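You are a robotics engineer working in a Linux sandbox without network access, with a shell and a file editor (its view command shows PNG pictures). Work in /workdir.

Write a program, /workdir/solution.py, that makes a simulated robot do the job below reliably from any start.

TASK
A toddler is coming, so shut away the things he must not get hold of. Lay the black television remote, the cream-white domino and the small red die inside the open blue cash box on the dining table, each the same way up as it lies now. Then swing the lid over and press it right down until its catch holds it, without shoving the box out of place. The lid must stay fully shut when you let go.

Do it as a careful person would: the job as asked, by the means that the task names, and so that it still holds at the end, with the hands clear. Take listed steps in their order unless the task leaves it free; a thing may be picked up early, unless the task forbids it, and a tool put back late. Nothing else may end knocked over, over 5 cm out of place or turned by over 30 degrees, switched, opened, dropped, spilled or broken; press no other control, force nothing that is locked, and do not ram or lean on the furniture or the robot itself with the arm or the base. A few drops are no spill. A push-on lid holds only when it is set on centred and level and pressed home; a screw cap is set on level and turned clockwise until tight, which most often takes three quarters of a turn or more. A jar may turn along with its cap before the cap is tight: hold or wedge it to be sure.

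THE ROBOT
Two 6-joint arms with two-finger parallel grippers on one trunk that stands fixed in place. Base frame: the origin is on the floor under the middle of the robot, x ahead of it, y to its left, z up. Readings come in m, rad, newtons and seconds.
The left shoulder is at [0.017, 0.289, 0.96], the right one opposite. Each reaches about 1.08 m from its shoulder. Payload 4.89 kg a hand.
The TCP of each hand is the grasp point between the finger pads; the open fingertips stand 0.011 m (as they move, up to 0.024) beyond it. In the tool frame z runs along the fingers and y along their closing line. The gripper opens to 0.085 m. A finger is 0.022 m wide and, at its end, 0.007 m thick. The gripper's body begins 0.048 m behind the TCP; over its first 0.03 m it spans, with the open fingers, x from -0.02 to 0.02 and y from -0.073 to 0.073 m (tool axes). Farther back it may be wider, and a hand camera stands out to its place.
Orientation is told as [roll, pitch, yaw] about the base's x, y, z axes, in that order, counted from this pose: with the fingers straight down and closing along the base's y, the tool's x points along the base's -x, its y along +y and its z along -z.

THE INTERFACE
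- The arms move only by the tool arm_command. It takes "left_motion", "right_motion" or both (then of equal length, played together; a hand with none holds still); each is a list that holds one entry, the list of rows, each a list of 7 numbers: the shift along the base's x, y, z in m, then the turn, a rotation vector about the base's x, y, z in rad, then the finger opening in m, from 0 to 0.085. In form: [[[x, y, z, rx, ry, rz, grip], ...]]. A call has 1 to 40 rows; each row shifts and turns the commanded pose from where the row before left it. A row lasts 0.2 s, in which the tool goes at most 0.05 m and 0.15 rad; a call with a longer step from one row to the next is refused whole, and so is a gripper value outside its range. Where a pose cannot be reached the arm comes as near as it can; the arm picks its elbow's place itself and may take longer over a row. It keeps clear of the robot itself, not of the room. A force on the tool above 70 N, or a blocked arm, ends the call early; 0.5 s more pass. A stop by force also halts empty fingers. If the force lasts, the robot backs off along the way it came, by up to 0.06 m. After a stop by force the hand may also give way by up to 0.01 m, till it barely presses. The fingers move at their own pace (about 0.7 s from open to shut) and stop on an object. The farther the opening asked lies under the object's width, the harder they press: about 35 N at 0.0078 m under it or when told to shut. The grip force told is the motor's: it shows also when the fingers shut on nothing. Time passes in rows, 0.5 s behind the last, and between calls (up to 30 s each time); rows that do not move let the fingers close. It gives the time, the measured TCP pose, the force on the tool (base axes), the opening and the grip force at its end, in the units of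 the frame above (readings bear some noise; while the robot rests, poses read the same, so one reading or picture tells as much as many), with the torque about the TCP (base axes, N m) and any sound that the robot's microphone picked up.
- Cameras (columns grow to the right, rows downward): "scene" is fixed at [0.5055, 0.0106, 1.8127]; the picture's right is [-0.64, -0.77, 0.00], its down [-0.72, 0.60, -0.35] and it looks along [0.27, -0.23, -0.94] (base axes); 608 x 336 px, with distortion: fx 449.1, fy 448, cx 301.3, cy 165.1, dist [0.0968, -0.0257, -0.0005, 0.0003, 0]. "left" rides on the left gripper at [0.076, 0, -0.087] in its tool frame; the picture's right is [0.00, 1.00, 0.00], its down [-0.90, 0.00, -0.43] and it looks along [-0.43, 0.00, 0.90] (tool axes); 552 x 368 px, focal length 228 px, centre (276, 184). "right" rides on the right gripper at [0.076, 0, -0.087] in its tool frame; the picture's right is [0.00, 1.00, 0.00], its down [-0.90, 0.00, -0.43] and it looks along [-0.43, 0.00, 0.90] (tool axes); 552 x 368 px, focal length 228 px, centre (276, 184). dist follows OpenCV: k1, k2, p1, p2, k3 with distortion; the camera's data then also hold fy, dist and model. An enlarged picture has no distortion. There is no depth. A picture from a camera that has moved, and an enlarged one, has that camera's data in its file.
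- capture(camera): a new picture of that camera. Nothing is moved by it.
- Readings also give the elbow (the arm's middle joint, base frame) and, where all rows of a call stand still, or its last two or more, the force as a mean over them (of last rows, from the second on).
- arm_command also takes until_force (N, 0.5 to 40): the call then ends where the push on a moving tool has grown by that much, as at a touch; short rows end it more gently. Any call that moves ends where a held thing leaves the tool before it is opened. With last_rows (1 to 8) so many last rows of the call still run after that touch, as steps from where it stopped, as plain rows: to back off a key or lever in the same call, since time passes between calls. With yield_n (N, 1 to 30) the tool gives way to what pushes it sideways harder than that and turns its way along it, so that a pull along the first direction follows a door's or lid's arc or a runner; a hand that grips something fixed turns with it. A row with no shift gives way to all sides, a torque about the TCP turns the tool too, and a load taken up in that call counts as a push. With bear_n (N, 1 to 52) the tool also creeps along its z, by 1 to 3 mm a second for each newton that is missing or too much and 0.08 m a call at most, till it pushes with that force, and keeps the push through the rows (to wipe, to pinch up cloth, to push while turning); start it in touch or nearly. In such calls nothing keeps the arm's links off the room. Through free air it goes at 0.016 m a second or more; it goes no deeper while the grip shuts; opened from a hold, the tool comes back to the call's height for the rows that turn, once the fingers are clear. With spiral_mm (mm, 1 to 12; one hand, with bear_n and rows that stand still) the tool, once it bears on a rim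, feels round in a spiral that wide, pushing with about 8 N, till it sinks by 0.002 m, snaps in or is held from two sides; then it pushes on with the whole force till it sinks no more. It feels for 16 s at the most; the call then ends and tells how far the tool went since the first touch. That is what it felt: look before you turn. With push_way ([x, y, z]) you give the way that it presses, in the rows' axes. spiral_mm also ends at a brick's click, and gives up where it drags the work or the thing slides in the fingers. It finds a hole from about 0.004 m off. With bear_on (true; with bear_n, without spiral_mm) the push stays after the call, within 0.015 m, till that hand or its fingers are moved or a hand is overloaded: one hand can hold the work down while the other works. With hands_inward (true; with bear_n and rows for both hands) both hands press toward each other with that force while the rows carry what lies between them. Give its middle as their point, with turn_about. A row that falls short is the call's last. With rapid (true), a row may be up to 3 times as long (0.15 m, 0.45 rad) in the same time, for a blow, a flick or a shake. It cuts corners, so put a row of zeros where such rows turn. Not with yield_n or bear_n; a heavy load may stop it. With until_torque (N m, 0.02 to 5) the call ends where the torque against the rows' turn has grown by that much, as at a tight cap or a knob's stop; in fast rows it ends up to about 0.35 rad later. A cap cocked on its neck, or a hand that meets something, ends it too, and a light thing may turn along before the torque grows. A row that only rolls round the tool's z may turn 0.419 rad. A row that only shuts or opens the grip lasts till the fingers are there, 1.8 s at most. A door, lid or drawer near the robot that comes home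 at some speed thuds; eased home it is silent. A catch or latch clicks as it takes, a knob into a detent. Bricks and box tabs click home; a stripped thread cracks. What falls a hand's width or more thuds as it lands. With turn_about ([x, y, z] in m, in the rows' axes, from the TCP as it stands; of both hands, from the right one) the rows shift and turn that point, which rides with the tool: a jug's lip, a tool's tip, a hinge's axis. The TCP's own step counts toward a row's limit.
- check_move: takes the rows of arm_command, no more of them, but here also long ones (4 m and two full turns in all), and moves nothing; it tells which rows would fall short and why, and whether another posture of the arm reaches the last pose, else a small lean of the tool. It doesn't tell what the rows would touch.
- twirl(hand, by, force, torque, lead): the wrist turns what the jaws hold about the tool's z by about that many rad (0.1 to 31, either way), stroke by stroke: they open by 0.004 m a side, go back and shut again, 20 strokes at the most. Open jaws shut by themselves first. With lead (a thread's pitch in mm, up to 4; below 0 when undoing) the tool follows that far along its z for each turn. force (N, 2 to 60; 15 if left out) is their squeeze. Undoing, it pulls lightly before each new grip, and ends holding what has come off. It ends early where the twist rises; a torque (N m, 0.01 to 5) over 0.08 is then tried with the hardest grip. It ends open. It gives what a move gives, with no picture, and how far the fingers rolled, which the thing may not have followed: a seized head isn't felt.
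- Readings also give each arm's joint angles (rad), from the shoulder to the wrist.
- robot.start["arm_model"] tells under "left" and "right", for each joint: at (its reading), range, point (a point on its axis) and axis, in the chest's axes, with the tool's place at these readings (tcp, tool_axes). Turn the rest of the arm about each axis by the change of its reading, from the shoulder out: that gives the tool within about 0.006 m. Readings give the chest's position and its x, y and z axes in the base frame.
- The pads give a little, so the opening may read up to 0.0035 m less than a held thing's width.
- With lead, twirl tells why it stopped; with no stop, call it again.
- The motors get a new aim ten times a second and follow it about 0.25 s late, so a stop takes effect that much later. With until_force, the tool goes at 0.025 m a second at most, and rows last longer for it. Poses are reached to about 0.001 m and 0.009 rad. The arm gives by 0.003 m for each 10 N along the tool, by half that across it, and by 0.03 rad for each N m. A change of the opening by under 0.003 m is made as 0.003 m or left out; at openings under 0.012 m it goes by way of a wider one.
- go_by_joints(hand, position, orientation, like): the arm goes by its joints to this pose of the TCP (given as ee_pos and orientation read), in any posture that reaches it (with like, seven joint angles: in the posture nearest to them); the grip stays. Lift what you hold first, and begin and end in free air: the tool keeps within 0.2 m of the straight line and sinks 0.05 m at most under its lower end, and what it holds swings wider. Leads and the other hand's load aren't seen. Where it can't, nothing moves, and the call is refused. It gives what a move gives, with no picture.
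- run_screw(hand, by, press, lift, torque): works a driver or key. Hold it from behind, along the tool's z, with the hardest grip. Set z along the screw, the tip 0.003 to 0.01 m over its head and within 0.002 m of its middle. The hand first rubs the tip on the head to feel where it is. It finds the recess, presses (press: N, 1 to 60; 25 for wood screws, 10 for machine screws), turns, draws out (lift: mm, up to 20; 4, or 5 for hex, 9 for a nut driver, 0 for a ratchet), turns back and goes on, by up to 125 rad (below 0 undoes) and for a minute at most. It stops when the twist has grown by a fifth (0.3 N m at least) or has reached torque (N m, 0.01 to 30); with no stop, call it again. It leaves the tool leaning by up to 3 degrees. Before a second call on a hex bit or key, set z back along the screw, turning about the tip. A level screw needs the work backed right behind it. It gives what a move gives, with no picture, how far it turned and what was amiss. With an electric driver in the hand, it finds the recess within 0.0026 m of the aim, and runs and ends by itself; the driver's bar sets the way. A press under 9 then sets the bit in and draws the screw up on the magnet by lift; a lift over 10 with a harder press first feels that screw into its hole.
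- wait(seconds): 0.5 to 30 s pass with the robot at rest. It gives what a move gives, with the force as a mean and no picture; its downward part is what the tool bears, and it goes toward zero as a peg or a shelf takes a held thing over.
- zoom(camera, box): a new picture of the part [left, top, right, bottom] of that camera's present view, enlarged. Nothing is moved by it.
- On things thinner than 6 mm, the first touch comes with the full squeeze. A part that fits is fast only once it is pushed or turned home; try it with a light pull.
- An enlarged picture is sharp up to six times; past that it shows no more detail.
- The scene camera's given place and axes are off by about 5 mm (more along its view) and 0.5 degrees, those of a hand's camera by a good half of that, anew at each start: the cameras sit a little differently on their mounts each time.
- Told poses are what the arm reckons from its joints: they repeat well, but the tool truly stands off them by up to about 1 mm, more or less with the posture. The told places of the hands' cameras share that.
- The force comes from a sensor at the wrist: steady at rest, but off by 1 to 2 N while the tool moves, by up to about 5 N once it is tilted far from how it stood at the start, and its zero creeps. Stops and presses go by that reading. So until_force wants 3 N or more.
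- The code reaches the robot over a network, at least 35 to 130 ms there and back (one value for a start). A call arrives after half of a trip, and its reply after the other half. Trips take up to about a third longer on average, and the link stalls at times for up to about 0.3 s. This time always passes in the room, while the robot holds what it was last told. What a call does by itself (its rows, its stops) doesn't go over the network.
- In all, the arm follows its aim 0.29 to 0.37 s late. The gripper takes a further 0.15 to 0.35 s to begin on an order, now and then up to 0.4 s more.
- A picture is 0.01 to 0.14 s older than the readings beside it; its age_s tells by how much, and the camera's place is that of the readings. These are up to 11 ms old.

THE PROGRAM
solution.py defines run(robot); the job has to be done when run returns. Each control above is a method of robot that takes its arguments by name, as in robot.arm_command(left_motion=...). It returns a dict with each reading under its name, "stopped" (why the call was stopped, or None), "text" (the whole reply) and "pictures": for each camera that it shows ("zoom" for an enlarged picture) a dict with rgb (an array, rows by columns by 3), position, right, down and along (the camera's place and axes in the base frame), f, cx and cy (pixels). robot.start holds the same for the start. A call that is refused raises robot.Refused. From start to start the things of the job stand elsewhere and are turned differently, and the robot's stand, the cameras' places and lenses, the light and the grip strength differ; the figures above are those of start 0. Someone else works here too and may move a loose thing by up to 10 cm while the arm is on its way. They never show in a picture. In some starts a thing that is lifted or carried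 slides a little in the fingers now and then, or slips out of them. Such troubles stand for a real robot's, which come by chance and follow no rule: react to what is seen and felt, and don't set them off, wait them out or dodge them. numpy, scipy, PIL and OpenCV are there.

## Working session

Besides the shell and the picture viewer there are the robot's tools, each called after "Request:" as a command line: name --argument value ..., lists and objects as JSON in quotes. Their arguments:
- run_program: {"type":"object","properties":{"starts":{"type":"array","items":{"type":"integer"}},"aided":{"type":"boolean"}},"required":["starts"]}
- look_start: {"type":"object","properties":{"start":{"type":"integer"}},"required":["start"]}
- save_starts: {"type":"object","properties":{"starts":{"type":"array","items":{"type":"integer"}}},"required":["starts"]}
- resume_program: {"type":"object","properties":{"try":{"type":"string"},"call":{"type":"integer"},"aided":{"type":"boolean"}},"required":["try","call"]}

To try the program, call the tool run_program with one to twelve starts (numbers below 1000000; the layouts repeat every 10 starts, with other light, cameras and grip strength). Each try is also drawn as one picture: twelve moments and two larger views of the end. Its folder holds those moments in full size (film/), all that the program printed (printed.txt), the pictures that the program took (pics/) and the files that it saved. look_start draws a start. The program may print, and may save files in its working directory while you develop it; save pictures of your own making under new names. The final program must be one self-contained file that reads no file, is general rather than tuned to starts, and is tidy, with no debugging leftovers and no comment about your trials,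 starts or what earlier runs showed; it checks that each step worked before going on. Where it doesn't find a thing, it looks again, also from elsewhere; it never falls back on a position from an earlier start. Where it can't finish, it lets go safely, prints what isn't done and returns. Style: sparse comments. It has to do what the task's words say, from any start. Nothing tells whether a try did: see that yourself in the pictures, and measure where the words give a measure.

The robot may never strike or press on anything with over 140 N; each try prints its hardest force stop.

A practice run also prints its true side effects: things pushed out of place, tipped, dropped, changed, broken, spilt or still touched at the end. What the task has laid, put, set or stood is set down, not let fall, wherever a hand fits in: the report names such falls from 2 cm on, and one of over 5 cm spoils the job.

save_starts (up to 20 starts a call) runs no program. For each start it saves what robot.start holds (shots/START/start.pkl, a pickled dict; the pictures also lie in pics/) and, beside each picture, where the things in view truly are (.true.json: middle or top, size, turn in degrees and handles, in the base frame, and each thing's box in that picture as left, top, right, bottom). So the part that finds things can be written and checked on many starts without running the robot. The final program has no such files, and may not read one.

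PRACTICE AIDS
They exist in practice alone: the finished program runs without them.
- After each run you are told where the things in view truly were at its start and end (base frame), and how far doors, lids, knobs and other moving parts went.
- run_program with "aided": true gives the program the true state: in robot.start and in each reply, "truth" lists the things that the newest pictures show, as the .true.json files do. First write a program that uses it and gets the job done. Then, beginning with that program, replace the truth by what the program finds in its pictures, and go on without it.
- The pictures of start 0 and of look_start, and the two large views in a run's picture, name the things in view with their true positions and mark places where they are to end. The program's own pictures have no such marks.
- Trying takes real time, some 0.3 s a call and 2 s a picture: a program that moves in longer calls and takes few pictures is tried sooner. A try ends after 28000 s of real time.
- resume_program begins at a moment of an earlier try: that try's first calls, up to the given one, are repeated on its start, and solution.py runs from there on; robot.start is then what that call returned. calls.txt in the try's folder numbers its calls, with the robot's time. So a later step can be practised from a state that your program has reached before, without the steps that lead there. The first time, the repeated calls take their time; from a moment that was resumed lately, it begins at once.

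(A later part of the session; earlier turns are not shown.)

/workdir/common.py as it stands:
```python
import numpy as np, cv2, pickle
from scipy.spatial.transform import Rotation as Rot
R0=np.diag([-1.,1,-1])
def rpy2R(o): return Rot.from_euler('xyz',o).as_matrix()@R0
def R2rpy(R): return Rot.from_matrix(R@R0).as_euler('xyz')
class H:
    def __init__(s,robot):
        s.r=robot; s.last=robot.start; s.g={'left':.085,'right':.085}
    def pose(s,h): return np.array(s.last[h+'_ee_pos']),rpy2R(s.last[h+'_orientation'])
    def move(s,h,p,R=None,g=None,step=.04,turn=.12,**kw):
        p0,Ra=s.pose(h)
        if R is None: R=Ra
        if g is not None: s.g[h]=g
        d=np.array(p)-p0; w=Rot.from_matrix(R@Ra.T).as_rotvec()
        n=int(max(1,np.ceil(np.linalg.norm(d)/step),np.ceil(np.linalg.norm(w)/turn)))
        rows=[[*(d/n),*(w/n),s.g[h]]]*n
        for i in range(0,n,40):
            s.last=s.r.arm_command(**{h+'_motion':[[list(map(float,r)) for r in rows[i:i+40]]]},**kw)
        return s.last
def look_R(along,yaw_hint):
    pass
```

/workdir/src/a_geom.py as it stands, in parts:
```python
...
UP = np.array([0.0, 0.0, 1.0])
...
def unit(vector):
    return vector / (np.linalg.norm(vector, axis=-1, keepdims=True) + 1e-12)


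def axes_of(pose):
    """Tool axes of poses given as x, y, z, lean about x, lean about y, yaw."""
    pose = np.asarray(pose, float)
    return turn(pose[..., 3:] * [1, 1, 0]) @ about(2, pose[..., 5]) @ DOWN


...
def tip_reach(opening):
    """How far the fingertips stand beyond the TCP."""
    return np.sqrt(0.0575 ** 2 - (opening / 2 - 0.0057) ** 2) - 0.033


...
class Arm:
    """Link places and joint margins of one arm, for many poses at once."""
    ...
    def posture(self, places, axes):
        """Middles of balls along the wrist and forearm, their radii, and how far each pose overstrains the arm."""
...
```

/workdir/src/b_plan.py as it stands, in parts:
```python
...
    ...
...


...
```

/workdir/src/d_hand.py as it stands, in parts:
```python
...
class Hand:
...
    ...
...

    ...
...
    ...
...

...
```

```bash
        poses = np.concatenate(legs)
        clearance, strain = arm.judge(poses, balls, solids, world.table)
        steps = np.diff(stops, axis=0)
        cost = np.linalg.norm(steps[:, :3], axis=1).sum() + 0.12 * np.linalg.norm(steps[:, 3:], axis=1).sum()
        cost += 0.1 * shortfall(clearance, 0.03).sum() + 8 * np.maximum(0.02 - clearance.min(), 0) + 30 * strain.max()
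        if loaded:
            cost += 4 * poses[:, 2].max() + 30 * max(0.03 - world.inland(poses[:, :3]).min(), 0)
        good = clearance.min() >= needed and strain.max() <= allowed
        return cost + 3 * (not good), good, clearance.min()

    _, good, clearance = rate([])
    if good and clearance >= min(0.025, ends.min() - 0.002):
        return [goal]

    thirds = np.linspace(start, goal, 4)[1:3]
    outward = unit((thirds[:, :3] - arm.base) * [1, 1, 0])
    seeds = []
    for share in (0.1, 0.3):
        for rise in (0.0, 0.1, 0.15, 0.3):
            for back in (0.0, 0.08, 0.16, 0.22):
                for lean in (0.0, 0.4):
                    vias = np.array([start + share * (goal - start), goal + share * (start - goal)])
                    vias[:, 2] = np.maximum(vias[:, 2], world.table + rise)
                    vias[:, :3] -= back * outward
                    vias[:, 3:5] += lean * np.cross(outward, UP)[:, :2]
                    seeds.append(vias)
    random = np.random.default_rng(0)
    spread = np.array([0.03, 0.03, 0.03, 0.15, 0.15, 0.4])
    pool = sorted(((rate(vias), vias) for vias in seeds), key=lambda entry: entry[0])
    for lineages, tries in ((pool[:4], 80), (None, 300)):
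        results = []
        for rating, vias in lineages or pool[:1]:
            for _ in range(tries):
                other = vias + spread * random.normal(size=(2, 6)) * (random.random((2, 6)) < 0.4) * random.uniform(0.1, 1.3)
                other_rating = rate(other)
                if other_rating < rating:
                    rating, vias = other_rating, other
            results.append((rating, vias))
        pool = sorted(results, key=lambda entry: entry[0])
    (_, good, _), vias = pool[0]
    if not good:
        raise Trouble("no free path")
    return [*vias, goal]


@dataclass
class Grasp:
    """The tool's place and axes in a thing's frame, and the way out with it in the room's axes."""
    place: np.ndarray
    axes: np.ndarray
    width: float
    opening: float
    gap: float
    way: np.ndarray = None
    cost: float = 0.0

    def pose(self, foot, yaw):
        axes = about(2, yaw)
        return pose_of(foot + axes @ self.place, axes @ self.axes)

    def load(self, thing):
        balls = thing.balls()
        return np.c_[(balls[:, :3] - self.place) @ self.axes, balls[:, 3]]


def side_grasp(thing, quarter, tilt, slide, slack):
    """Pads flat on two opposite sides, the tool tilted about the closing line."""
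    width, height = thing.size[1 - quarter % 2], thing.size[2]
    gap = min(height / 4.5, 0.004)
    leaning = about(1, tilt) @ DOWN
    across, back = np.meshgrid(np.linspace(-PAD_HALF, PAD_HALF, 23), np.linspace(0, 0.03, 31))
    pad = np.c_[across.ravel(), 0 * back.ravel(), tip_reach(width) - back.ravel()] @ leaning.T
    rise = gap - pad[:, 2].min()
    touch = pad[pad[:, 2] + rise < height, 0].mean()
    heading = about(2, quarter * np.pi / 2)
    return Grasp(heading @ [slide - touch, 0, rise], heading @ leaning, width, width + slack, gap)


def find_grasps(arm, world, thing):
    solids = world.solids(thing.name)
    away = world.box.axes @ [0, -1.0, 0]
    long_thing = thing.size[0] > 0.07
    grasps = []
    for quarter in (0, 2) if long_thing else range(4):
        for tilt in np.radians(np.arange(-50, 51, 10)):
            for slide, slack in ((0, 0.018), (0, 0.009)) + ((0.025, 0.018), (-0.025, 0.018)) * long_thing:
                grasp = side_grasp(thing, quarter, tilt, slide, slack)
                pose = grasp.pose(thing.foot, thing.yaw)
                backward = -axes_of(pose)[:, 2]
                ways = unit(np.array([backward + UP, UP, backward, backward + 0.5 * away]))
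                poses = shifted(pose, ways[:, None] * np.linspace(0, 0.08, 5)[:, None]).reshape(-1, 6)
                balls = np.r_[hand_balls(grasp.opening, arm.camera), grasp.load(thing)]
                clearance, strain = arm.judge(poses, balls, solids, world.support(thing.foot), touching=True)
                clearance, strain = clearance.reshape(4, 5), strain.reshape(4, 5).max(1)
                costs = 2 * shortfall(clearance, 0.025).mean(1) + 4 * shortfall(clearance.min(1), 0.016)
                costs += 100 * ((strain > 0.002) | (clearance.min(1) < 0.0)) + 0.02 * np.arange(4)
                cost = costs.min() + 1.2 * tilt ** 2 + 0.06 * pose[5] ** 2 + 25 * abs(slide) + 0.7 * (slack < 0.01)
                grasps.append(replace(grasp, way=ways[costs.argmin()], cost=cost))
    return sorted((grasp for grasp in grasps if grasp.cost < 50), key=lambda grasp: grasp.cost)


def box_slots(world, thing):
    """Free places on the box's floor, as feet, yaws and costs."""
    box = world.box
    long_thing = thing.size[0] > 0.07
    xs = np.arange(-0.02, 0.021, 0.01) if long_thing else np.arange(-0.09, 0.091, 0.015)
    ys = np.arange(-0.03, 0.031, 0.003) if long_thing else np.arange(-0.06, 0.061, 0.004)
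    yaws = np.radians([0, 180] if long_thing else np.arange(0, 360, 15))
    x, y, yaw = (values.ravel() for values in np.meshgrid(xs, ys, yaws))
    feet, yaw = box.to_room(np.c_[x, y, np.full(len(x), FLOOR)]), yaw + box.yaw
    balls = thing.balls()
    points = feet[:, None] + balls[:, :3] @ about(2, yaw).transpose(0, 2, 1)
    room = np.min([(solid.distance(points) - balls[:, 3]).min(1) for solid in world.solids(thing.name)], axis=0)
    costs = 3 * shortfall(room, 0.02) + (25 * (y + 0.03) + 10 * np.abs(x) if long_thing else 0)
    keep = np.argsort(costs, kind="stable")[:1200]
    keep = keep[room[keep] > 0.003]
    return feet[keep], yaw[keep], costs[keep]


def find_slot(arm, world, thing, grasp, slots):
    """The best of the slots for this grasp, as cost and the thing as it would lie there."""
    feet, yaws, costs = slots
    if not len(feet):
        return np.inf, None
    poses = grasp.pose(feet, yaws)
    balls = hand_balls(grasp.width + 0.008, arm.camera)
    clearance, strain = arm.judge(poses, balls, world.solids(thing.name), feet[0, 2], touching=True)
    above = shifted(poses, UP * (RIM + 0.03))
    strain += arm.posture(above[:, :3], axes_of(above))[2]
    swing = poses[:, 5] - grasp.pose(thing.foot, thing.yaw)[5]
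    costs = costs + 5 * shortfall(clearance, 0.014) + 0.05 * swing ** 2 + 0.05 * poses[:, 5] ** 2
    costs[(strain > 0) | (clearance < 0.001)] = np.inf
    best = costs.argmin()
    return costs[best], replace(thing, foot=feet[best], yaw=yaws[best])


def choose_grasp(arm, world, thing):
    """The grasp that is best for both taking the thing and laying it in the box."""
    slots = box_slots(world, thing)
    best_cost, best = np.inf, None
    for grasp in find_grasps(arm, world, thing)[:30]:
        if best is not None and grasp.cost + slots[2].min() >= best_cost:
            break
        cost = grasp.cost + find_slot(arm, world, thing, grasp, slots)[0]
        if cost < best_cost:
            best_cost, best = cost, grasp
    return best


def lid_swing(box, along, pitch, last_roll, flip):
    """Poses and openings that keep the lid's edge between the fingers until it is nearly down."""
    poses, openings = [], []

    def add(angle, depth, shift=(0, 0, 0)):
        roll = np.interp(angle, np.radians([15, 85]), [last_roll, 0])
        skew = roll + angle - np.pi / 2
        opening = np.clip((LID_THICK + 0.022 * abs(np.sin(skew))) / np.cos(skew) + 0.018, 0.048, WIDE)
        frame = about(0, -roll)
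        edge = HINGE + about(0, angle) @ [along, LID_LENGTH, 0]
        tip = tip_reach(opening)
        deepest = tip * np.cos(pitch) + PAD_HALF * abs(np.sin(pitch))
        slack = np.interp(angle, np.radians([50, 90]), [0, 0.007])
        place = edge + frame @ [tip * np.sin(pitch), slack - opening / 2, deepest - depth] + shift
        poses.append(pose_of(box.to_room(place), box.axes @ frame @ about(1, pitch) @ about(2, flip) @ DOWN))
        openings.append(opening)

    last_depth = 0.016
    last_angle = np.arcsin((last_depth * np.cos(last_roll) + 0.007 * np.sin(last_roll) + 0.005) / LID_LENGTH)
    add(box.lid, -0.04)
    for angle in np.linspace(box.lid, last_angle, 36):
        add(angle, np.interp(angle, [last_angle, 0.4], [last_depth, 0.022]))
    for shift in np.linspace(0.003, 0.024, 8):
        add(last_angle, last_depth, (0, shift, 0))
    add(last_angle, last_depth, (0, 0.035, 0.07))
    return np.array(poses), np.array(openings)


def choose_lid_swing(arm, world):
    box = world.box
    side = np.sign(box.to_local(arm.base)[0])
    solids = world.surroundings() + [thing.solid() for thing in world.things.values()]
    best_cost, best = np.inf, None
    for along in (0.08, 0.095):
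        for pitch in np.radians([10, 20, 30, 40]):
            for last_roll in np.radians([32, 40]):
                for flip in (0, np.pi):
                    poses, openings = lid_swing(box, side * along, side * pitch, last_roll, flip)
                    clearance, strain = arm.judge(poses, hand_balls(WIDE, arm.camera), solids, world.table)
                    cost = 5 * shortfall(clearance.min(), 0.025) + pitch ** 2 - 2 * last_roll + 5 * along
                    if strain.max() == 0 and clearance.min() > 0.005 and cost < best_cost:
                        best_cost, best = cost, (poses, openings)
    if best is None:
        raise Trouble("the lid is out of reach")
    return best


def choose_touch(arm, world, point):
    """A pose, as upright as can be, in which the shut fingertips touch the point from above."""
    outward = unit((point - arm.base) * [1, 1, 0])
    for lean in np.radians(np.arange(0, 46, 5)):
        pose = np.r_[point, lean * np.cross(outward, UP)[:2], np.arctan2(outward[1], outward[0])]
        tips = np.array([[x, 0, tip_reach(0)] for x in (-PAD_HALF, PAD_HALF)]) @ axes_of(pose).T
        pose = shifted(pose, -tips[tips[:, 2].argmin()] if lean else -tips.mean(0))
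        poses = shifted(pose, np.outer([0, 0.05], UP))
        clearance, strain = arm.judge(poses, hand_balls(0, arm.camera), world.surroundings(), world.table)
        if strain.max() == 0 and clearance.min() > 0.01:
            return pose
    raise Trouble("the lid is out of reach")


def choose_view(arm, world, target, eye, opening):
    """A free pose whose camera looks at the target from as near to the eye as can be."""
    grid = np.stack(np.meshgrid(*[np.linspace(-0.12, 0.12, 7)] * 2, [-0.04, 0, 0.04]), axis=-1).reshape(-1, 3)
    eyes = eye + grid
    along = unit(target - eyes)
    right = unit(np.cross([1.0, 0, 0], along))
    axes = np.stack([right, np.cross(along, right), along], axis=-1) @ about(0, 0.1) @ arm.camera_axes.T
    poses = pose_of(eyes - axes @ arm.camera, axes)
    clearance, strain = arm.judge(poses, hand_balls(opening, arm.camera), world.solids(), world.table)
    costs = np.linalg.norm(grid, axis=1) + ((strain > 0) | (clearance < 0.03))
    if costs.min() >= 1:
        raise Trouble("no place to look from")
    return poses[costs.argmin()]
E
cat > src/d_hand.py <<'E'


# ---------------------------------------------------------------- moving

class Hand:
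    """Sends poses to one arm as rows and keeps its last readings."""

    def __init__(self, robot, side):
        self.robot, self.side = robot, side
        self.reply = robot.start
        self.opening = WIDE
        self.heard = ""

    def read(self, name):
        return np.array(self.reply[f"{self.side}_{name}"], float)

    @property
    def pose(self):
        return pose_of(self.read("ee_pos"), Rotation.from_euler("xyz", self.read("orientation")).as_matrix() @ DOWN)

    @property
    def width(self):
        return float(self.read("grip_width"))

    def send(self, rows, **options):
        """Plays the rows and tells why they were stopped, if they were."""
        for first in range(0, len(rows), 40):
            motion = {f"{self.side}_motion": [np.asarray(rows[first:first + 40], float).tolist()]}
            self.reply = self.robot.arm_command(**motion, **options)
            self.heard += self.reply["text"].lower()
            if self.reply["stopped"]:
                return self.reply["stopped"]
        return None

    def rows(self, poses, openings=None):
        poses = np.array([self.pose, *poses])
        axes = axes_of(poses)
        turns = Rotation.from_matrix(axes[1:] @ axes[:-1].transpose(0, 2, 1)).as_rotvec()
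        openings = np.full(len(turns), self.opening) if openings is None else openings
        return np.c_[np.diff(poses[:, :3], axis=0), turns, openings]

    def go(self, stops, pace=0.035):
        """Goes through the stops, easing in and out of each, and checks that it has arrived."""
        poses, start = [], self.pose
        for stop in stops:
            change = stop - start
            count = int(np.ceil(1.5 * max(np.linalg.norm(change[:3]) / pace, np.abs(change[3:]).sum() / 0.14))) + 1
            share = np.linspace(0, 1, count + 1)[1:, None]
            poses.extend(start + change * share ** 2 * (3 - 2 * share))
            start = stop
        stopped = self.send(self.rows(poses))
        if stopped:
            raise Trouble(stopped)
        miss = self.pose - stops[-1]
        if np.linalg.norm(miss[:3]) > 0.008 or np.linalg.norm(wrap(miss[3:])) > 0.06:
            raise Trouble("the arm fell short of its aim")

    def feel(self, goal, force, step=0.002):
        """Creeps toward the goal and tells whether something was touched."""
        stopped = self.send(self.rows(line(self.pose, goal, step)[1:]), until_force=force)
        if stopped and "as much as was asked" not in stopped:
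            raise Trouble(stopped)
        return bool(stopped)

    def nudge(self, shift):
        self.send([[*shift, 0, 0, 0, self.opening]])

    def grip(self, opening):
        self.opening = float(np.clip(opening, 0, WIDE))
        self.send([[0, 0, 0, 0, 0, 0, self.opening]] * 3)

    def picture(self, box=None, camera=None):
        camera = camera or self.side
        if box is None:
            return self.robot.capture(camera=camera)["pictures"][camera]
        return self.robot.zoom(camera=camera, box=[int(v) for v in box])["pictures"]["zoom"]
E
cat > src/dev1.py <<'E'

import pickle, time
NAMES={'television remote':'remote','domino':'domino','dice':'die'}
LOG=[]
def run(robot):
    try: run2(robot)
    finally: pickle.dump(LOG,open('log.pkl','wb'))
def run2(robot):
    hand=Hand(robot,'right'); other=Hand(robot,'left'); arm=Arm(robot.start,'right')
    T={}
    def learn(tr):
        for t in tr: T[t['name']+('_top' if 'top' in t else '')]=t
    learn(robot.start['truth'])
    b=T.get('cash box_top') or T['cash box']; c=b.get('top') or b['centre']
    box=Box(np.array([c[0],c[1],0.79]),wrap(np.radians(b['yaw']-180)))
    world=World(box); world.edge=(np.array([1.,0,0]),c[0]-0.22); world.bowl=box.foot+[.23,-.23,0]
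    def upd():
        for n,m in NAMES.items():
            if n in T: t=T[n]; world.things[m]=Thing(m,np.array([*t['centre'][:2],t['foot_top_z'][0]]),np.radians(t['yaw']),SIZES[m])
    def snap(tag,boxpx=None,cam='right'):
        r=robot.zoom(camera=cam,box=boxpx) if boxpx else robot.capture(camera=cam)
        p=r['pictures']['zoom' if boxpx else cam]; learn(r['truth'])
        LOG.append(dict(tag=tag,pic=p,truth=dict(T),seen=[t['name'] for t in r['truth']],pose=hand.pose,width=hand.width)); return p
    def zoomat(tag,p,pt,half):
        d=pt-p['position']; z=d@p['along']; u=p['cx']+p['f']*(d@p['right'])/z; v=p['cy']+p['f']*(d@p['down'])/z
        h=int(np.clip(half*p['f']/z,31,184)); w=int(h*1.5); u=int(np.clip(u,w,552-w)); v=int(np.clip(v,h,368-h))
        return snap(tag,[u-w,v-h,u+w,v+h])
    upd()
    for c_,p in robot.start['pictures'].items(): LOG.append(dict(tag='start_'+c_,pic=p,truth=dict(T),seen=[],pose=hand.pose,width=hand.width))
    def travel(goal,load=None,name=None):
        balls=hand_balls(hand.opening,arm.camera)
        if load is not None: balls=np.r_[balls,load]
        t=time.process_time(); path=find_path(arm,world,hand.pose,goal,balls,name)
        ps=np.concatenate([line(a,b) for a,b in zip([hand.pose]+path,path)]); cl,st=arm.judge(ps,balls,world.solids(name),world.table)
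        print('  path',len(path),'t %.1f'%(time.process_time()-t),'clear %.3f strain %.3f maxz %.3f minx %.3f'%(cl.min(),st.max(),ps[:,2].max(),ps[:,0].min()))
        hand.go(path)
    other.go([np.array([0.42,0.5,1.22,0,0,0])]); 
    def look_box(tag):
        travel(choose_view(arm,world,box.to_room([0,0,0.02]),box.to_room([-0.13,0.02,0.33]),hand.opening)); p=snap(tag); zoomat(tag+'_z',p,box.to_room([0,0,0.02]),0.14)
    def look_back(tag):
        travel(choose_view(arm,world,box.to_room([-0.03,-0.27,0]),box.to_room([-0.17,-0.3,0.34]),hand.opening)); p=snap(tag); zoomat(tag+'_z',p,box.to_room([-0.05,-0.28,0.0]),0.19); upd(); return p
    look_box('box'); p=look_back('back')
    for n in SIZES: zoomat('far_'+n,p,world.things[n].foot,0.04+SIZES[n][0]/2)
    for name in SIZES:
      for attempt in range(3):
       try:
        thing=world.things[name]; t=time.process_time()
        g=choose_grasp(arm,world,thing); pose=g.pose(thing.foot,thing.yaw)
        print(name,'at',thing.foot,'grasp',pose.round(2),'w',g.width,g.opening,'cost %.2f'%g.cost,'t %.1f'%(time.process_time()-t))
        hand.opening=g.opening
        travel(shifted(pose,g.way*0.08))
        p=snap('pre_'+name); zoomat('pre_'+name+'_z',p,thing.foot,0.03+SIZES[name][0]/2); upd(); new=world.things[name]
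        if np.linalg.norm(new.foot-thing.foot)>0.004: print('  MOVED',new.foot,hand.reply['clock']); continue
        hand.go([shifted(pose,g.way*0.02)],0.02)
        hit=hand.feel(shifted(pose,UP*0.002),5,0.004) or hand.feel(shifted(pose,-UP*(g.gap+0.005)),4,0.001)
        print('  touch',hit,(hand.pose-pose).round(4),hand.read('ft_force'),'expected',-g.gap-(tip_reach(g.width)-tip_reach(g.opening)))
        up=g.gap+tip_reach(g.width)-tip_reach(g.opening)
        hand.go([shifted(hand.pose,UP*up)]); print('  up',(hand.pose-pose).round(4),hand.read('ft_force'))
        hand.grip(g.width-0.012); print('  width',hand.width,hand.read('grasp_force'),hand.read('ft_force'))
        hand.go([shifted(pose,g.way*0.06)],0.02); print('  lifted',hand.width,hand.read('ft_force'),hand.reply['clock'])
        snap('held_'+name)
        cost,slot=find_slot(arm,world,thing,g,box_slots(world,thing)); goal=g.pose(slot.foot,slot.yaw)
        print('  slot',box.to_local(slot.foot).round(3),goal.round(2),'cost %.2f'%cost)
        travel(shifted(goal,UP*(RIM+0.02)),g.load(thing),name)
        snap('over_'+name); print('  over',hand.width,hand.reply['clock'],T[[k for k,v in NAMES.items() if v==name][0]])
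        hand.go([shifted(goal,UP*0.02)],0.015)
        hit=hand.feel(shifted(goal,UP*0.004),4,0.003) or hand.feel(shifted(goal,-UP*0.008),3,0.001)
        print('  set',hit,(hand.pose-goal).round(4),hand.read('ft_force'))
        hand.nudge(UP*0.001); hand.grip(g.width+0.008); print('  open',hand.width,hand.read('ft_force'))
        hand.go([shifted(goal,UP*0.08)],0.02); p=snap('laid_'+name); upd(); 
        print('  laid off by',(world.things[name].foot-slot.foot).round(4),np.degrees(wrap(world.things[name].yaw-slot.yaw)).round())
        break
       except Trouble as e:
        print('  TROUBLE',e,hand.width,hand.reply['clock'],hand.pose.round(3),hand.reply['text'][-200:]); snap('trouble'); snap('trouble_s',cam='scene'); hand.go([shifted(hand.pose,UP*0.03)]); hand.grip(WIDE); look_box('box_t'); look_back('back_t'); print('  now',T[[k for k,v in NAMES.items() if v==name][0]])
    hand.opening=WIDE; look_box('full')
    poses,ops=choose_lid_swing(arm,world); print('lid',poses[0].round(2),poses[-2].round(2),ops.round(3)[::5])
    hand.opening=ops[0]; travel(poses[0]); print(hand.feel(poses[1],5,0.005))
    for a,b in ((2,12),(12,24),(24,37),(37,45)):
        print(hand.send(hand.rows(poses[a:b],ops[a:b])),hand.read('ft_force'),hand.reply['text'].split('chest axes')[1][70:]); snap('lid',cam='scene'); print('  lid',T['cash box lid']['now'])
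    hand.opening=ops[-1]; hand.go([poses[-1]]); box.lid=0.05
    hand.grip(0); pose=choose_touch(arm,world,box.to_room([-0.01,0.06,HINGE[2]+LID_THICK])); print('press',pose.round(3))
    travel(shifted(pose,UP*0.04)); snap('ajar'); print('  lid',T['cash box lid']['now'])
    print(hand.feel(shifted(pose,-UP*0.01),3,0.002),hand.pose[2]-pose[2])
    for i in range(10):
        s=hand.send([[0,0,-0.001,0,0,0,0]]*3); print(s,round(hand.pose[2]-pose[2],4),hand.read('ft_force'),hand.reply['text'].split('chest axes')[1][70:], [k for k in hand.reply if k not in robot.start])
        if hand.read('ft_force')[2]>40: break
    hand.send([[0,0,0.01,0,0,0,0]]*7); hand.opening=WIDE; look_box('shut'); print(T['cash box lid']['now'],hand.reply['clock'])
E
cat src/a_geom.py src/b_plan.py src/d_hand.py src/dev1.py > solution.py
cat > t_plan.py <<'E'
import pickle,json,time,numpy as np
exec(open('src/a_geom.py').read()+open('src/b_plan.py').read())
NAMES={'television remote':'remote','domino':'domino','dice':'die'}
np.set_printoptions(suppress=True,linewidth=160)
for s in range(10):
    st=pickle.load(open(f'shots/{s}/start.pkl','rb')); T={t['name']:t for t in json.load(open(f'shots/{s}/pics/000_scene.true.json'))['things']}
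    arm=Arm(st,'right')
    if s==0: print(vars(arm))
    c=T['cash box']['top']; box=Box(np.array([c[0],c[1],.79]),0.); world=World(box); world.edge=(np.array([1.,0,0]),c[0]-0.22); world.bowl=box.foot+[.23,-.23,0]
    for n,m in NAMES.items(): t=T[n]; world.things[m]=Thing(m,np.array([*t['centre'][:2],.79]),np.radians(t['yaw']),SIZES[m])
    for n in SIZES:
        th=world.things[n]; t=time.time(); g=choose_grasp(arm,world,th); t1=time.time()-t
        if g is None: print(s,n,'NONE'); continue
        pose=g.pose(th.foot,th.yaw); cost,slot=find_slot(arm,world,th,g,box_slots(world,th)); goal=g.pose(slot.foot,slot.yaw)
        c1=arm.judge(pose[None],hand_balls(g.opening,arm.camera),world.solids(n),.79,True)[0][0]; c2=arm.judge(goal[None],np.r_[hand_balls(g.width+.008,arm.camera),g.load(th)],world.solids(n),.794,True)[0][0]
        balls=np.r_[hand_balls(g.width,arm.camera),g.load(th)]; a=shifted(pose,g.way*.06); t=time.time()
        path=find_path(arm,world,a,shifted(goal,UP*(RIM+.02)),balls,n)
        ps=np.concatenate([line(a,b) for a,b in zip([a]+path,path)]); cl,sr=arm.judge(ps,balls,world.solids(n),world.table)
        print(s,n,'w%.3f o%.3f'%(g.width,g.opening),np.degrees(pose[3:]).round(),'c%.3f'%c1,'slot',box.to_local(slot.foot)[:2].round(3),np.degrees(goal[3:]).round(),'c%.3f'%c2,'| path c%.3f s%.3f z%.3f x%.3f'%(cl.min(),sr.max(),ps[:,2].max(),ps[:,0].min()),'t %.1f %.1f'%(t1,time.time()-t))
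        world.things[n]=slot
    poses,ops=choose_lid_swing(arm,world); print('  lid',poses[1].round(2),poses[-2].round(2),choose_touch(arm,world,box.to_room([-0.01,0.06,.082])).round(2))
E
python3 t_plan.py
```

```text
{'base': array([ 0.0599, -0.42  ,  0.9601]), 'upper': np.float64(0.42502597637988243), 'fore': np.float64(0.3920470633866876), 'hand_length': np.float64(0.24196911), 'wrist_length': np.float64(0.10000585459957932), 'offset': np.float64(0.13401131), 'camera': array([ 0.0758, -0.0009, -0.0868]), 'camera_axes': array([[-0.0008, -0.902 , -0.4318],
       [ 1.    , -0.0011,  0.0005],
       [-0.0009, -0.4318,  0.902 ]])}
0 remote w0.046 o0.064 [30. -4. 82.] c0.038 slot [ 0.    -0.006] [ -0. -30.  -0.] c0.011 | path c0.022 s0.000 z1.063 x0.702 t 0.2 0.8
0 domino w0.024 o0.042 [ 24.  18. 128.] c0.000 slot [-0.045  0.048] [ 21. -21.  45.] c0.003 | path c0.014 s0.000 z0.911 x0.691 t 0.2 0.6
0 die w0.016 o0.034 [ 38.  13. -71.] c0.031 slot [-0.06  -0.052] [-40.   0.  90.] c0.006 | path c0.021 s0.000 z0.897 x0.695 t 0.7 0.7
  lid [ 0.79 -0.23  1.01  0.   -0.35  0.  ] [ 0.8  -0.    0.89 -0.67 -0.38  0.13] [ 0.88 -0.02  0.9   0.08 -0.16  0.46]
1 remote NONE
1 domino w0.024 o0.042 [30.  3. 95.] c0.012 slot [-0.045 -0.016] [ -8. -29. -15.] c0.014 | path c0.022 s0.000 z0.896 x0.691 t 0.1 0.6
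1 die w0.016 o0.034 [ 48.  15. -72.] c0.025 slot [ 0.015 -0.04 ] [-43. -25. 120.] c0.015 | path c0.024 s0.000 z1.065 x0.763 t 0.3 0.7
  lid [ 0.79 -0.18  1.01  0.   -0.52  0.  ] [ 0.79  0.05  0.89 -0.63 -0.56  0.19] [ 0.87  0.03  0.9   0.13 -0.23  0.51]
2 remote NONE
2 domino NONE
2 die w0.016 o0.034 [-19. -23. -40.] c0.032 slot [-0.06  -0.028] [ -8. -29. -15.] c0.010 | path c0.024 s0.000 z0.898 x0.690 t 0.3 0.7
  lid [ 0.79 -0.18  1.01  0.   -0.52  0.  ] [ 0.79  0.05  0.89 -0.63 -0.56  0.19] [ 0.87  0.03  0.9   0.13 -0.23  0.51]
3 remote w0.046 o0.064 [29. -8. 75.] c0.038 slot [-0.02  -0.015] [  0. -30.   0.] c0.002 | path c0.019 s0.000 z1.073 x0.832 t 0.2 0.7
3 domino w0.024 o0.042 [  8.   7. -49.] c0.022 slot [-0.06  0.04] [-10.  -3. 105.] c0.005 | path c0.022 s0.000 z0.895 x0.692 t 0.7 0.6
3 die NONE
  lid [ 0.78 -0.18  1.01  0.   -0.35  0.  ] [ 0.78  0.05  0.89 -0.67 -0.38  0.13] [ 0.87  0.03  0.9   0.13 -0.23  0.51]
4 remote w0.046 o0.064 [-14. -27. -27.] c0.006 slot [-0.01  -0.003] [ -0. -30.  -0.] c0.011 | path c0.022 s0.000 z1.057 x0.706 t 0.2 0.7
4 domino w0.048 o0.066 [  33.  -22. -124.] c0.005 slot [-0.045 -0.052] [-39. -10. 105.] c0.002 | path c0.016 s0.000 z0.989 x0.691 t 0.2 0.8
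4 die w0.016 o0.034 [  1. -30.   1.] c0.036 slot [-0.045  0.048] [ 21. -21.  45.] c0.004 | path c0.024 s0.000 z0.899 x0.692 t 0.6 0.6
  lid [ 0.79 -0.18  1.01  0.   -0.52  0.  ] [ 0.79  0.05  0.89 -0.63 -0.56  0.19] [ 0.87  0.03  0.9   0.13 -0.23  0.51]
5 remote NONE
5 domino w0.024 o0.042 [ 20. -23.  41.] c0.017 slot [-0.045 -0.016] [ -8. -29. -15.] c0.014 | path c0.023 s0.000 z1.066 x0.767 t 0.5 0.6
5 die w0.016 o0.034 [-38. -12. 107.] c0.024 slot [ 0.015 -0.008] [-28. -28. 135.] c0.004 | path c0.022 s0.000 z1.065 x0.797 t 0.7 0.6
  lid [ 0.79 -0.18  1.01  0.   -0.52  0.  ] [ 0.79  0.05  0.89 -0.63 -0.56  0.19] [ 0.87  0.03  0.9   0.13 -0.23  0.51]
6 remote w0.046 o0.064 [ -2. -30.  -4.] c0.023 slot [ 0.    -0.003] [ -0. -30.  -0.] c0.014 | path c0.025 s0.000 z1.069 x0.837 t 0.2 0.7
6 domino w0.024 o0.042 [30.  2. 94.] c0.035 slot [-0.045  0.048] [ 21. -21.  45.] c0.002 | path c0.025 s0.000 z0.956 x0.739 t 0.4 0.6
6 die w0.016 o0.034 [ 28. -11.  68.] c0.036 slot [-0.06  -0.052] [-26. -15. -60.] c0.004 | path c0.023 s0.000 z0.898 x0.758 t 0.3 0.6
  lid [ 0.84 -0.28  1.01  0.   -0.35  0.  ] [ 0.85 -0.05  0.89 -0.67 -0.38  0.13] [ 0.92 -0.07  0.9   0.1  -0.24  0.39]
7 remote w0.046 o0.064 [ 28.  11. 111.] c0.038 slot [ 0.    -0.006] [  0. -30.   0.] c0.011 | path c0.021 s0.000 z1.009 x0.691 t 0.2 0.7
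7 domino NONE
7 die w0.016 o0.034 [-3.  9. 20.] c0.034 slot [-0.06  0.04] [-10.   0.  90.] c0.010 | path c0.022 s0.000 z0.897 x0.693 t 0.7 0.6
  lid [ 0.79 -0.23  1.01  0.   -0.35  0.  ] [ 0.8  -0.    0.89 -0.67 -0.38  0.13] [ 0.88 -0.02  0.9   0.08 -0.16  0.46]
8 remote w0.046 o0.064 [ 30.   5. 100.] c0.030 slot [-0.02  -0.009] [ -0. -30.  -0.] c0.006 | path c0.023 s0.000 z1.074 x0.854 t 0.2 0.8
8 domino w0.048 o0.066 [-2. 10. 12.] c0.034 slot [-0.045  0.04 ] [-10.   0.  90.] c0.011 | path c0.024 s0.000 z1.064 x0.765 t 0.4 0.6
8 die w0.016 o0.034 [ 36.  18. -64.] c0.031 slot [-0.06  -0.056] [-40.   0.  90.] c0.006 | path c0.023 s0.000 z0.900 x0.690 t 0.6 0.6
  lid [ 0.79 -0.23  1.01  0.   -0.35  0.  ] [ 0.8  -0.    0.89 -0.67 -0.38  0.13] [ 0.88 -0.02  0.9   0.08 -0.16  0.46]
9 remote w0.046 o0.064 [30. -2. 86.] c0.038 slot [-0.02  -0.009] [ -0. -30.  -0.] c0.006 | path c0.024 s0.000 z1.074 x0.817 t 0.2 0.7
9 domino w0.024 o0.042 [29. -7. 76.] c0.005 slot [-0.03   0.044] [ 21. -21.  45.] c0.003 | path c0.021 s0.000 z0.898 x0.693 t 0.4 0.6
9 die w0.016 o0.034 [  7. -19.  22.] c0.039 slot [-0.09   0.048] [ 14.  14. 135.] c0.003 | path c0.025 s0.000 z1.070 x0.794 t 0.7 0.7
  lid [ 0.79 -0.23  1.01  0.   -0.35  0.  ] [ 0.8  -0.    0.89 -0.67 -0.38  0.13] [ 0.88 -0.02  0.9   0.08 -0.16  0.46]
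```

```bash
cd /workdir; cat > src/dev0.py <<'E'

import pickle
def run(robot):
    np.set_printoptions(suppress=True,linewidth=160)
    hand=Hand(robot,'left'); arm=Arm(robot.start,'left'); S=[]
    def tr():
        r=robot.capture(camera='left'); S.append(r['pictures']['left']); return [t for t in r['truth'] if 'bowl' in t['name'] or t['name']=='cash box']
    P=lambda x,y,z:np.array([x,y,z,0,-0.3,0])
    hand.opening=0
    hand.go([P(.7,.1,1.05)]); print(tr())
    hand.go([P(.8,.15,0.86)]); 
    def tip(): p=hand.pose; return (p[:3]+axes_of(p)@[0,0,tip_reach(0)]).round(4),hand.read('ft_force')
    hand.go([P(.8,.15,0.83)]); print('table',hand.feel(P(.8,.15,.80),3,0.001),tip())
    hand.go([P(.8,.15,0.93),P(.82,-.02,.93),P(.82,-.02,.835)]); print('floor',hand.feel(P(.82,-.02,.80),3,0.001),tip())
    hand.go([P(.82,-.02,.855)]); hand.go([P(.82,.025,.855)]); print('front',hand.feel(P(.82,.05,.855),3,0.0007),tip(),tr())
    hand.go([P(.82,-.02,.855)]); hand.go([P(.82,-.085,.855)]); print('back',hand.feel(P(.82,-.11,.855),3,0.0007),tip(),tr())
    hand.go([P(.82,-.02,.855)]); hand.go([P(.78,-.02,.855)]); print('near',hand.feel(P(.75,-.02,.855),3,0.0007),tip(),tr())
    hand.go([P(.82,-.02,.855),P(.82,-.02,.9),P(.82,.05,.89)]); print('rim',hand.feel(P(.82,.05,.85),3,0.001),tip(),tr())
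    hand.go([P(.8,.05,1.05)]); hand.go([P(.5,.4,1.2)])
    hand=Hand(robot,'right'); hand.go([np.array([.8,-.4,1.05,0,-.5,0])]); 
    for p in ([.85,-.42,.92,0,-.9,0.4],[.86,-.3,.9,0,-1.0,0.]):
        hand.go([np.array(p)]); r=robot.capture(camera='right'); S.append(r['pictures']['right']); print([t for t in r['truth'] if 'bowl' in t['name'] or 'chair' in t['name']])
    pickle.dump(S,open('S.pkl','wb'))
E
cat src/a_geom.py src/b_plan.py src/d_hand.py src/dev0.py > solution.py
```

```text
(no output)
```

Request:
run_program --starts '[1]' --aided true

```text
start 1: the program ran to its end; ended at 71 s after 29 calls; force stops 0; side effects: none; picture: runs/005_start1/film.png
truly, at the start (base frame, m): television remote middle [0.884, -0.318, 0.799], turned -53.0 degrees; cash box top [0.88, -0.03, 0.794], turned 180.0 degrees; domino middle [0.872, -0.171, 0.794], turned -85.0 degrees; dice middle [0.752, -0.197, 0.798], turned 18.0 degrees; cash box lid middle [0.88, -0.16, 0.924], turned to 105.0 degrees (shut 0.0, open 105.0)
truly, at the end (base frame, m): television remote middle [0.884, -0.318, 0.799], turned -53.0 degrees; cash box top [0.88, -0.03, 0.794], turned -180.0 degrees; domino middle [0.872, -0.171, 0.794], turned -85.0 degrees; cash box lid middle [0.88, -0.16, 0.924], turned to 105.0 degrees (shut 0.0, open 105.0); television remote volume key middle [0.865, -0.294, 0.81], slid to -0.0 (shut 0.0, open 0.002); television remote channel down key middle [0.885, -0.32, 0.81], slid to -0.0 (shut 0.0, open 0.002); television remote channel up key middle [0.905, -0.346, 0.81], slid to -0.0 (shut 0.0, open 0.002); television remote power key middle [0.925, -0.373, 0.81], slid to -0.0 (shut 0.0, open 0.002); glass bowl middle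 [1.11, -0.26, 0.874], turned 180.0 degrees; cash box middle [0.88, -0.03, 0.817], turned -180.0 degrees
truly, parts that move: cash box lid turns from 0 (shut) to 105 (open) degrees: 105 at the start, 105 to 105 on the way, 105 at the end; television remote volume key slides from 0 (shut) to 2 (open) mm: -0 at the start, -0 to -0 on the way, -0 at the end; television remote channel down key slides from 0 (shut) to 2 (open) mm: -0 at the start, -0 to -0 on the way, -0 at the end; television remote channel up key slides from 0 (shut) to 2 (open) mm: -0 at the start, -0 to -0 on the way, -0 at the end; television remote power key slides from 0 (shut) to 2 (open) mm: -0 at the start, -0 to -0 on the way, -0 at the end
[{'name': 'cash box', 'top': [0.88, -0.03, 0.794], 'size': [0.229, 0.147], 'yaw': 180.0}, {'name': 'cash box', 'centre': [0.88, -0.03, 0.816], 'size': [0.25, 0.168, 0.053], 'yaw': 180.0, 'tilt': 0, 'foot_top_z': [0.79, 0.843]}]
table True (array([0.8072, 0.1503, 0.7933]), array([ 1.6, -0.3,  0.4]))
floor True (array([ 0.8271, -0.019 ,  0.7972]), array([1.1, 0. , 0.4]))
front True (array([0.8275, 0.038 , 0.8315]), array([ 0.7, -1.5, -0.3])) [{'name': 'cash box', 'top': [0.88, -0.03, 0.794], 'size': [0.229, 0.147], 'yaw': 180.0}, {'name': 'cash box', 'centre': [0.88, -0.03, 0.817], 'size': [0.25, 0.168, 0.053], 'yaw': 180.0, 'tilt': 0, 'foot_top_z': [0.79, 0.843]}, {'name': 'glass bowl', 'centre': [1.11, -0.26, 0.874], 'size': [0.252, 0.246, 0.168], 'yaw': 180.0, 'tilt': 0, 'foot_top_z': [0.79, 0.958]}]
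back True (array([ 0.8278, -0.0973,  0.8324]), array([ 0.4,  0.7, -0.6])) [{'name': 'cash box', 'top': [0.88, -0.03, 0.794], 'size': [0.229, 0.147], 'yaw': 180.0}, {'name': 'cash box', 'centre': [0.88, -0.03, 0.817], 'size': [0.25, 0.168, 0.053], 'yaw': 180.0, 'tilt': 0, 'foot_top_z': [0.79, 0.843]}, {'name': 'glass bowl', 'centre': [1.11, -0.26, 0.874], 'size': [0.252, 0.246, 0.168], 'yaw': 180.0, 'tilt': 0, 'foot_top_z': [0.79, 0.958]}]
near True (array([ 0.7732, -0.0206,  0.8319]), array([ 1.2, -0.3, -0.6])) [{'name': 'cash box', 'centre': [0.88, -0.03, 0.817], 'size': [0.25, 0.168, 0.053], 'yaw': -180.0, 'tilt': 0, 'foot_top_z': [0.79, 0.843]}, {'name': 'glass bowl', 'centre': [1.11, -0.26, 0.874], 'size': [0.252, 0.246, 0.168], 'yaw': 180.0, 'tilt': 0, 'foot_top_z': [0.79, 0.958]}]
rim True (array([0.8266, 0.0505, 0.8461]), array([0.5, 0. , 0.4])) [{'name': 'cash box', 'top': [0.88, -0.03, 0.794], 'size': [0.229, 0.147], 'yaw': -180.0}, {'name': 'cash box', 'centre': [0.88, -0.03, 0.817], 'size': [0.25, 0.168, 0.053], 'yaw': -180.0, 'tilt': 0, 'foot_top_z': [0.79, 0.843]}, {'name': 'glass bowl', 'centre': [1.11, -0.26, 0.874], 'size': [0.252, 0.246, 0.168], 'yaw': 180.0, 'tilt': 0, 'foot_top_z': [0.79, 0.958]}]
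[{'name': 'glass bowl', 'centre': [1.11, -0.26, 0.874], 'size': [0.252, 0.246, 0.168], 'yaw': 180.0, 'tilt': 0, 'foot_top_z': [0.79, 0.958]}]
[{'name': 'glass bowl', 'centre': [1.11, -0.26, 0.874], 'size': [0.252, 0.246, 0.168], 'yaw': 180.0, 'tilt': 0, 'foot_top_z': [0.79, 0.958]}]
```

```bash
cd /workdir; cat > g4.py <<'E'
import pickle,cv2,numpy as np
exec(open('src/a_geom.py').read())
from common import rpy2R
def proj(p,P):
    d=np.atleast_2d(P)-p['position']; z=d@p['along']
    return np.c_[p['cx']+p['f']*(d@p['right'])/z,p['cy']+p['f']*(d@p['down'])/z],z
S=pickle.load(open('runs/005_start1/S.pkl','rb')); S3=pickle.load(open('runs/003_start1/S.pkl','rb'))
ims=[]
def outline(im,p,c,r,s,col=(0,255,255)):
    d=c-p['position']; L=np.linalg.norm(d); d=d/L; a=unit(np.cross(d,UP)); b=np.cross(d,a); t=np.linspace(0,6.28,70)[:,None]
    uv,z=proj(p,c-d*r*r/L+r*np.sqrt(1-r*r/L/L)*(a*np.cos(t)+b*np.sin(t)))
    for u in uv*s: cv2.circle(im,(int(u[0]),int(u[1])),1,col,-1)
for p in (S[-1],S3['b2']):
    s=1.6; im=cv2.resize(p['rgb'][:,:,::-1],None,fx=s,fy=s,interpolation=2)
    outline(im,p,np.array([1.11,-.26,.79+.08]),.126,s); ims.append(im)
st=pickle.load(open('shots/1/start.pkl','rb')); arm=Arm(st,'right')
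for k in ('frontw','sidew'):
    p=S3[k]; s=3.2; im=cv2.resize(p['rgb'][:,:,::-1],None,fx=s,fy=s,interpolation=2); im=(255*(im/255.)**.6).astype(np.uint8)
    R=rpy2R(p['ro']); links,r,_=arm.posture(np.array([p['rp']]),R[None])
    for c in links[0]: outline(im,p,c,.045,s)
    ims.append(im[300:300+ims[0].shape[0],250:250+ims[0].shape[1]])
cv2.imwrite('v/m.png',np.vstack([np.hstack(ims[:2]),np.hstack(ims[2:])]))
E
python3 g4.py
```

```text
(no output)
```

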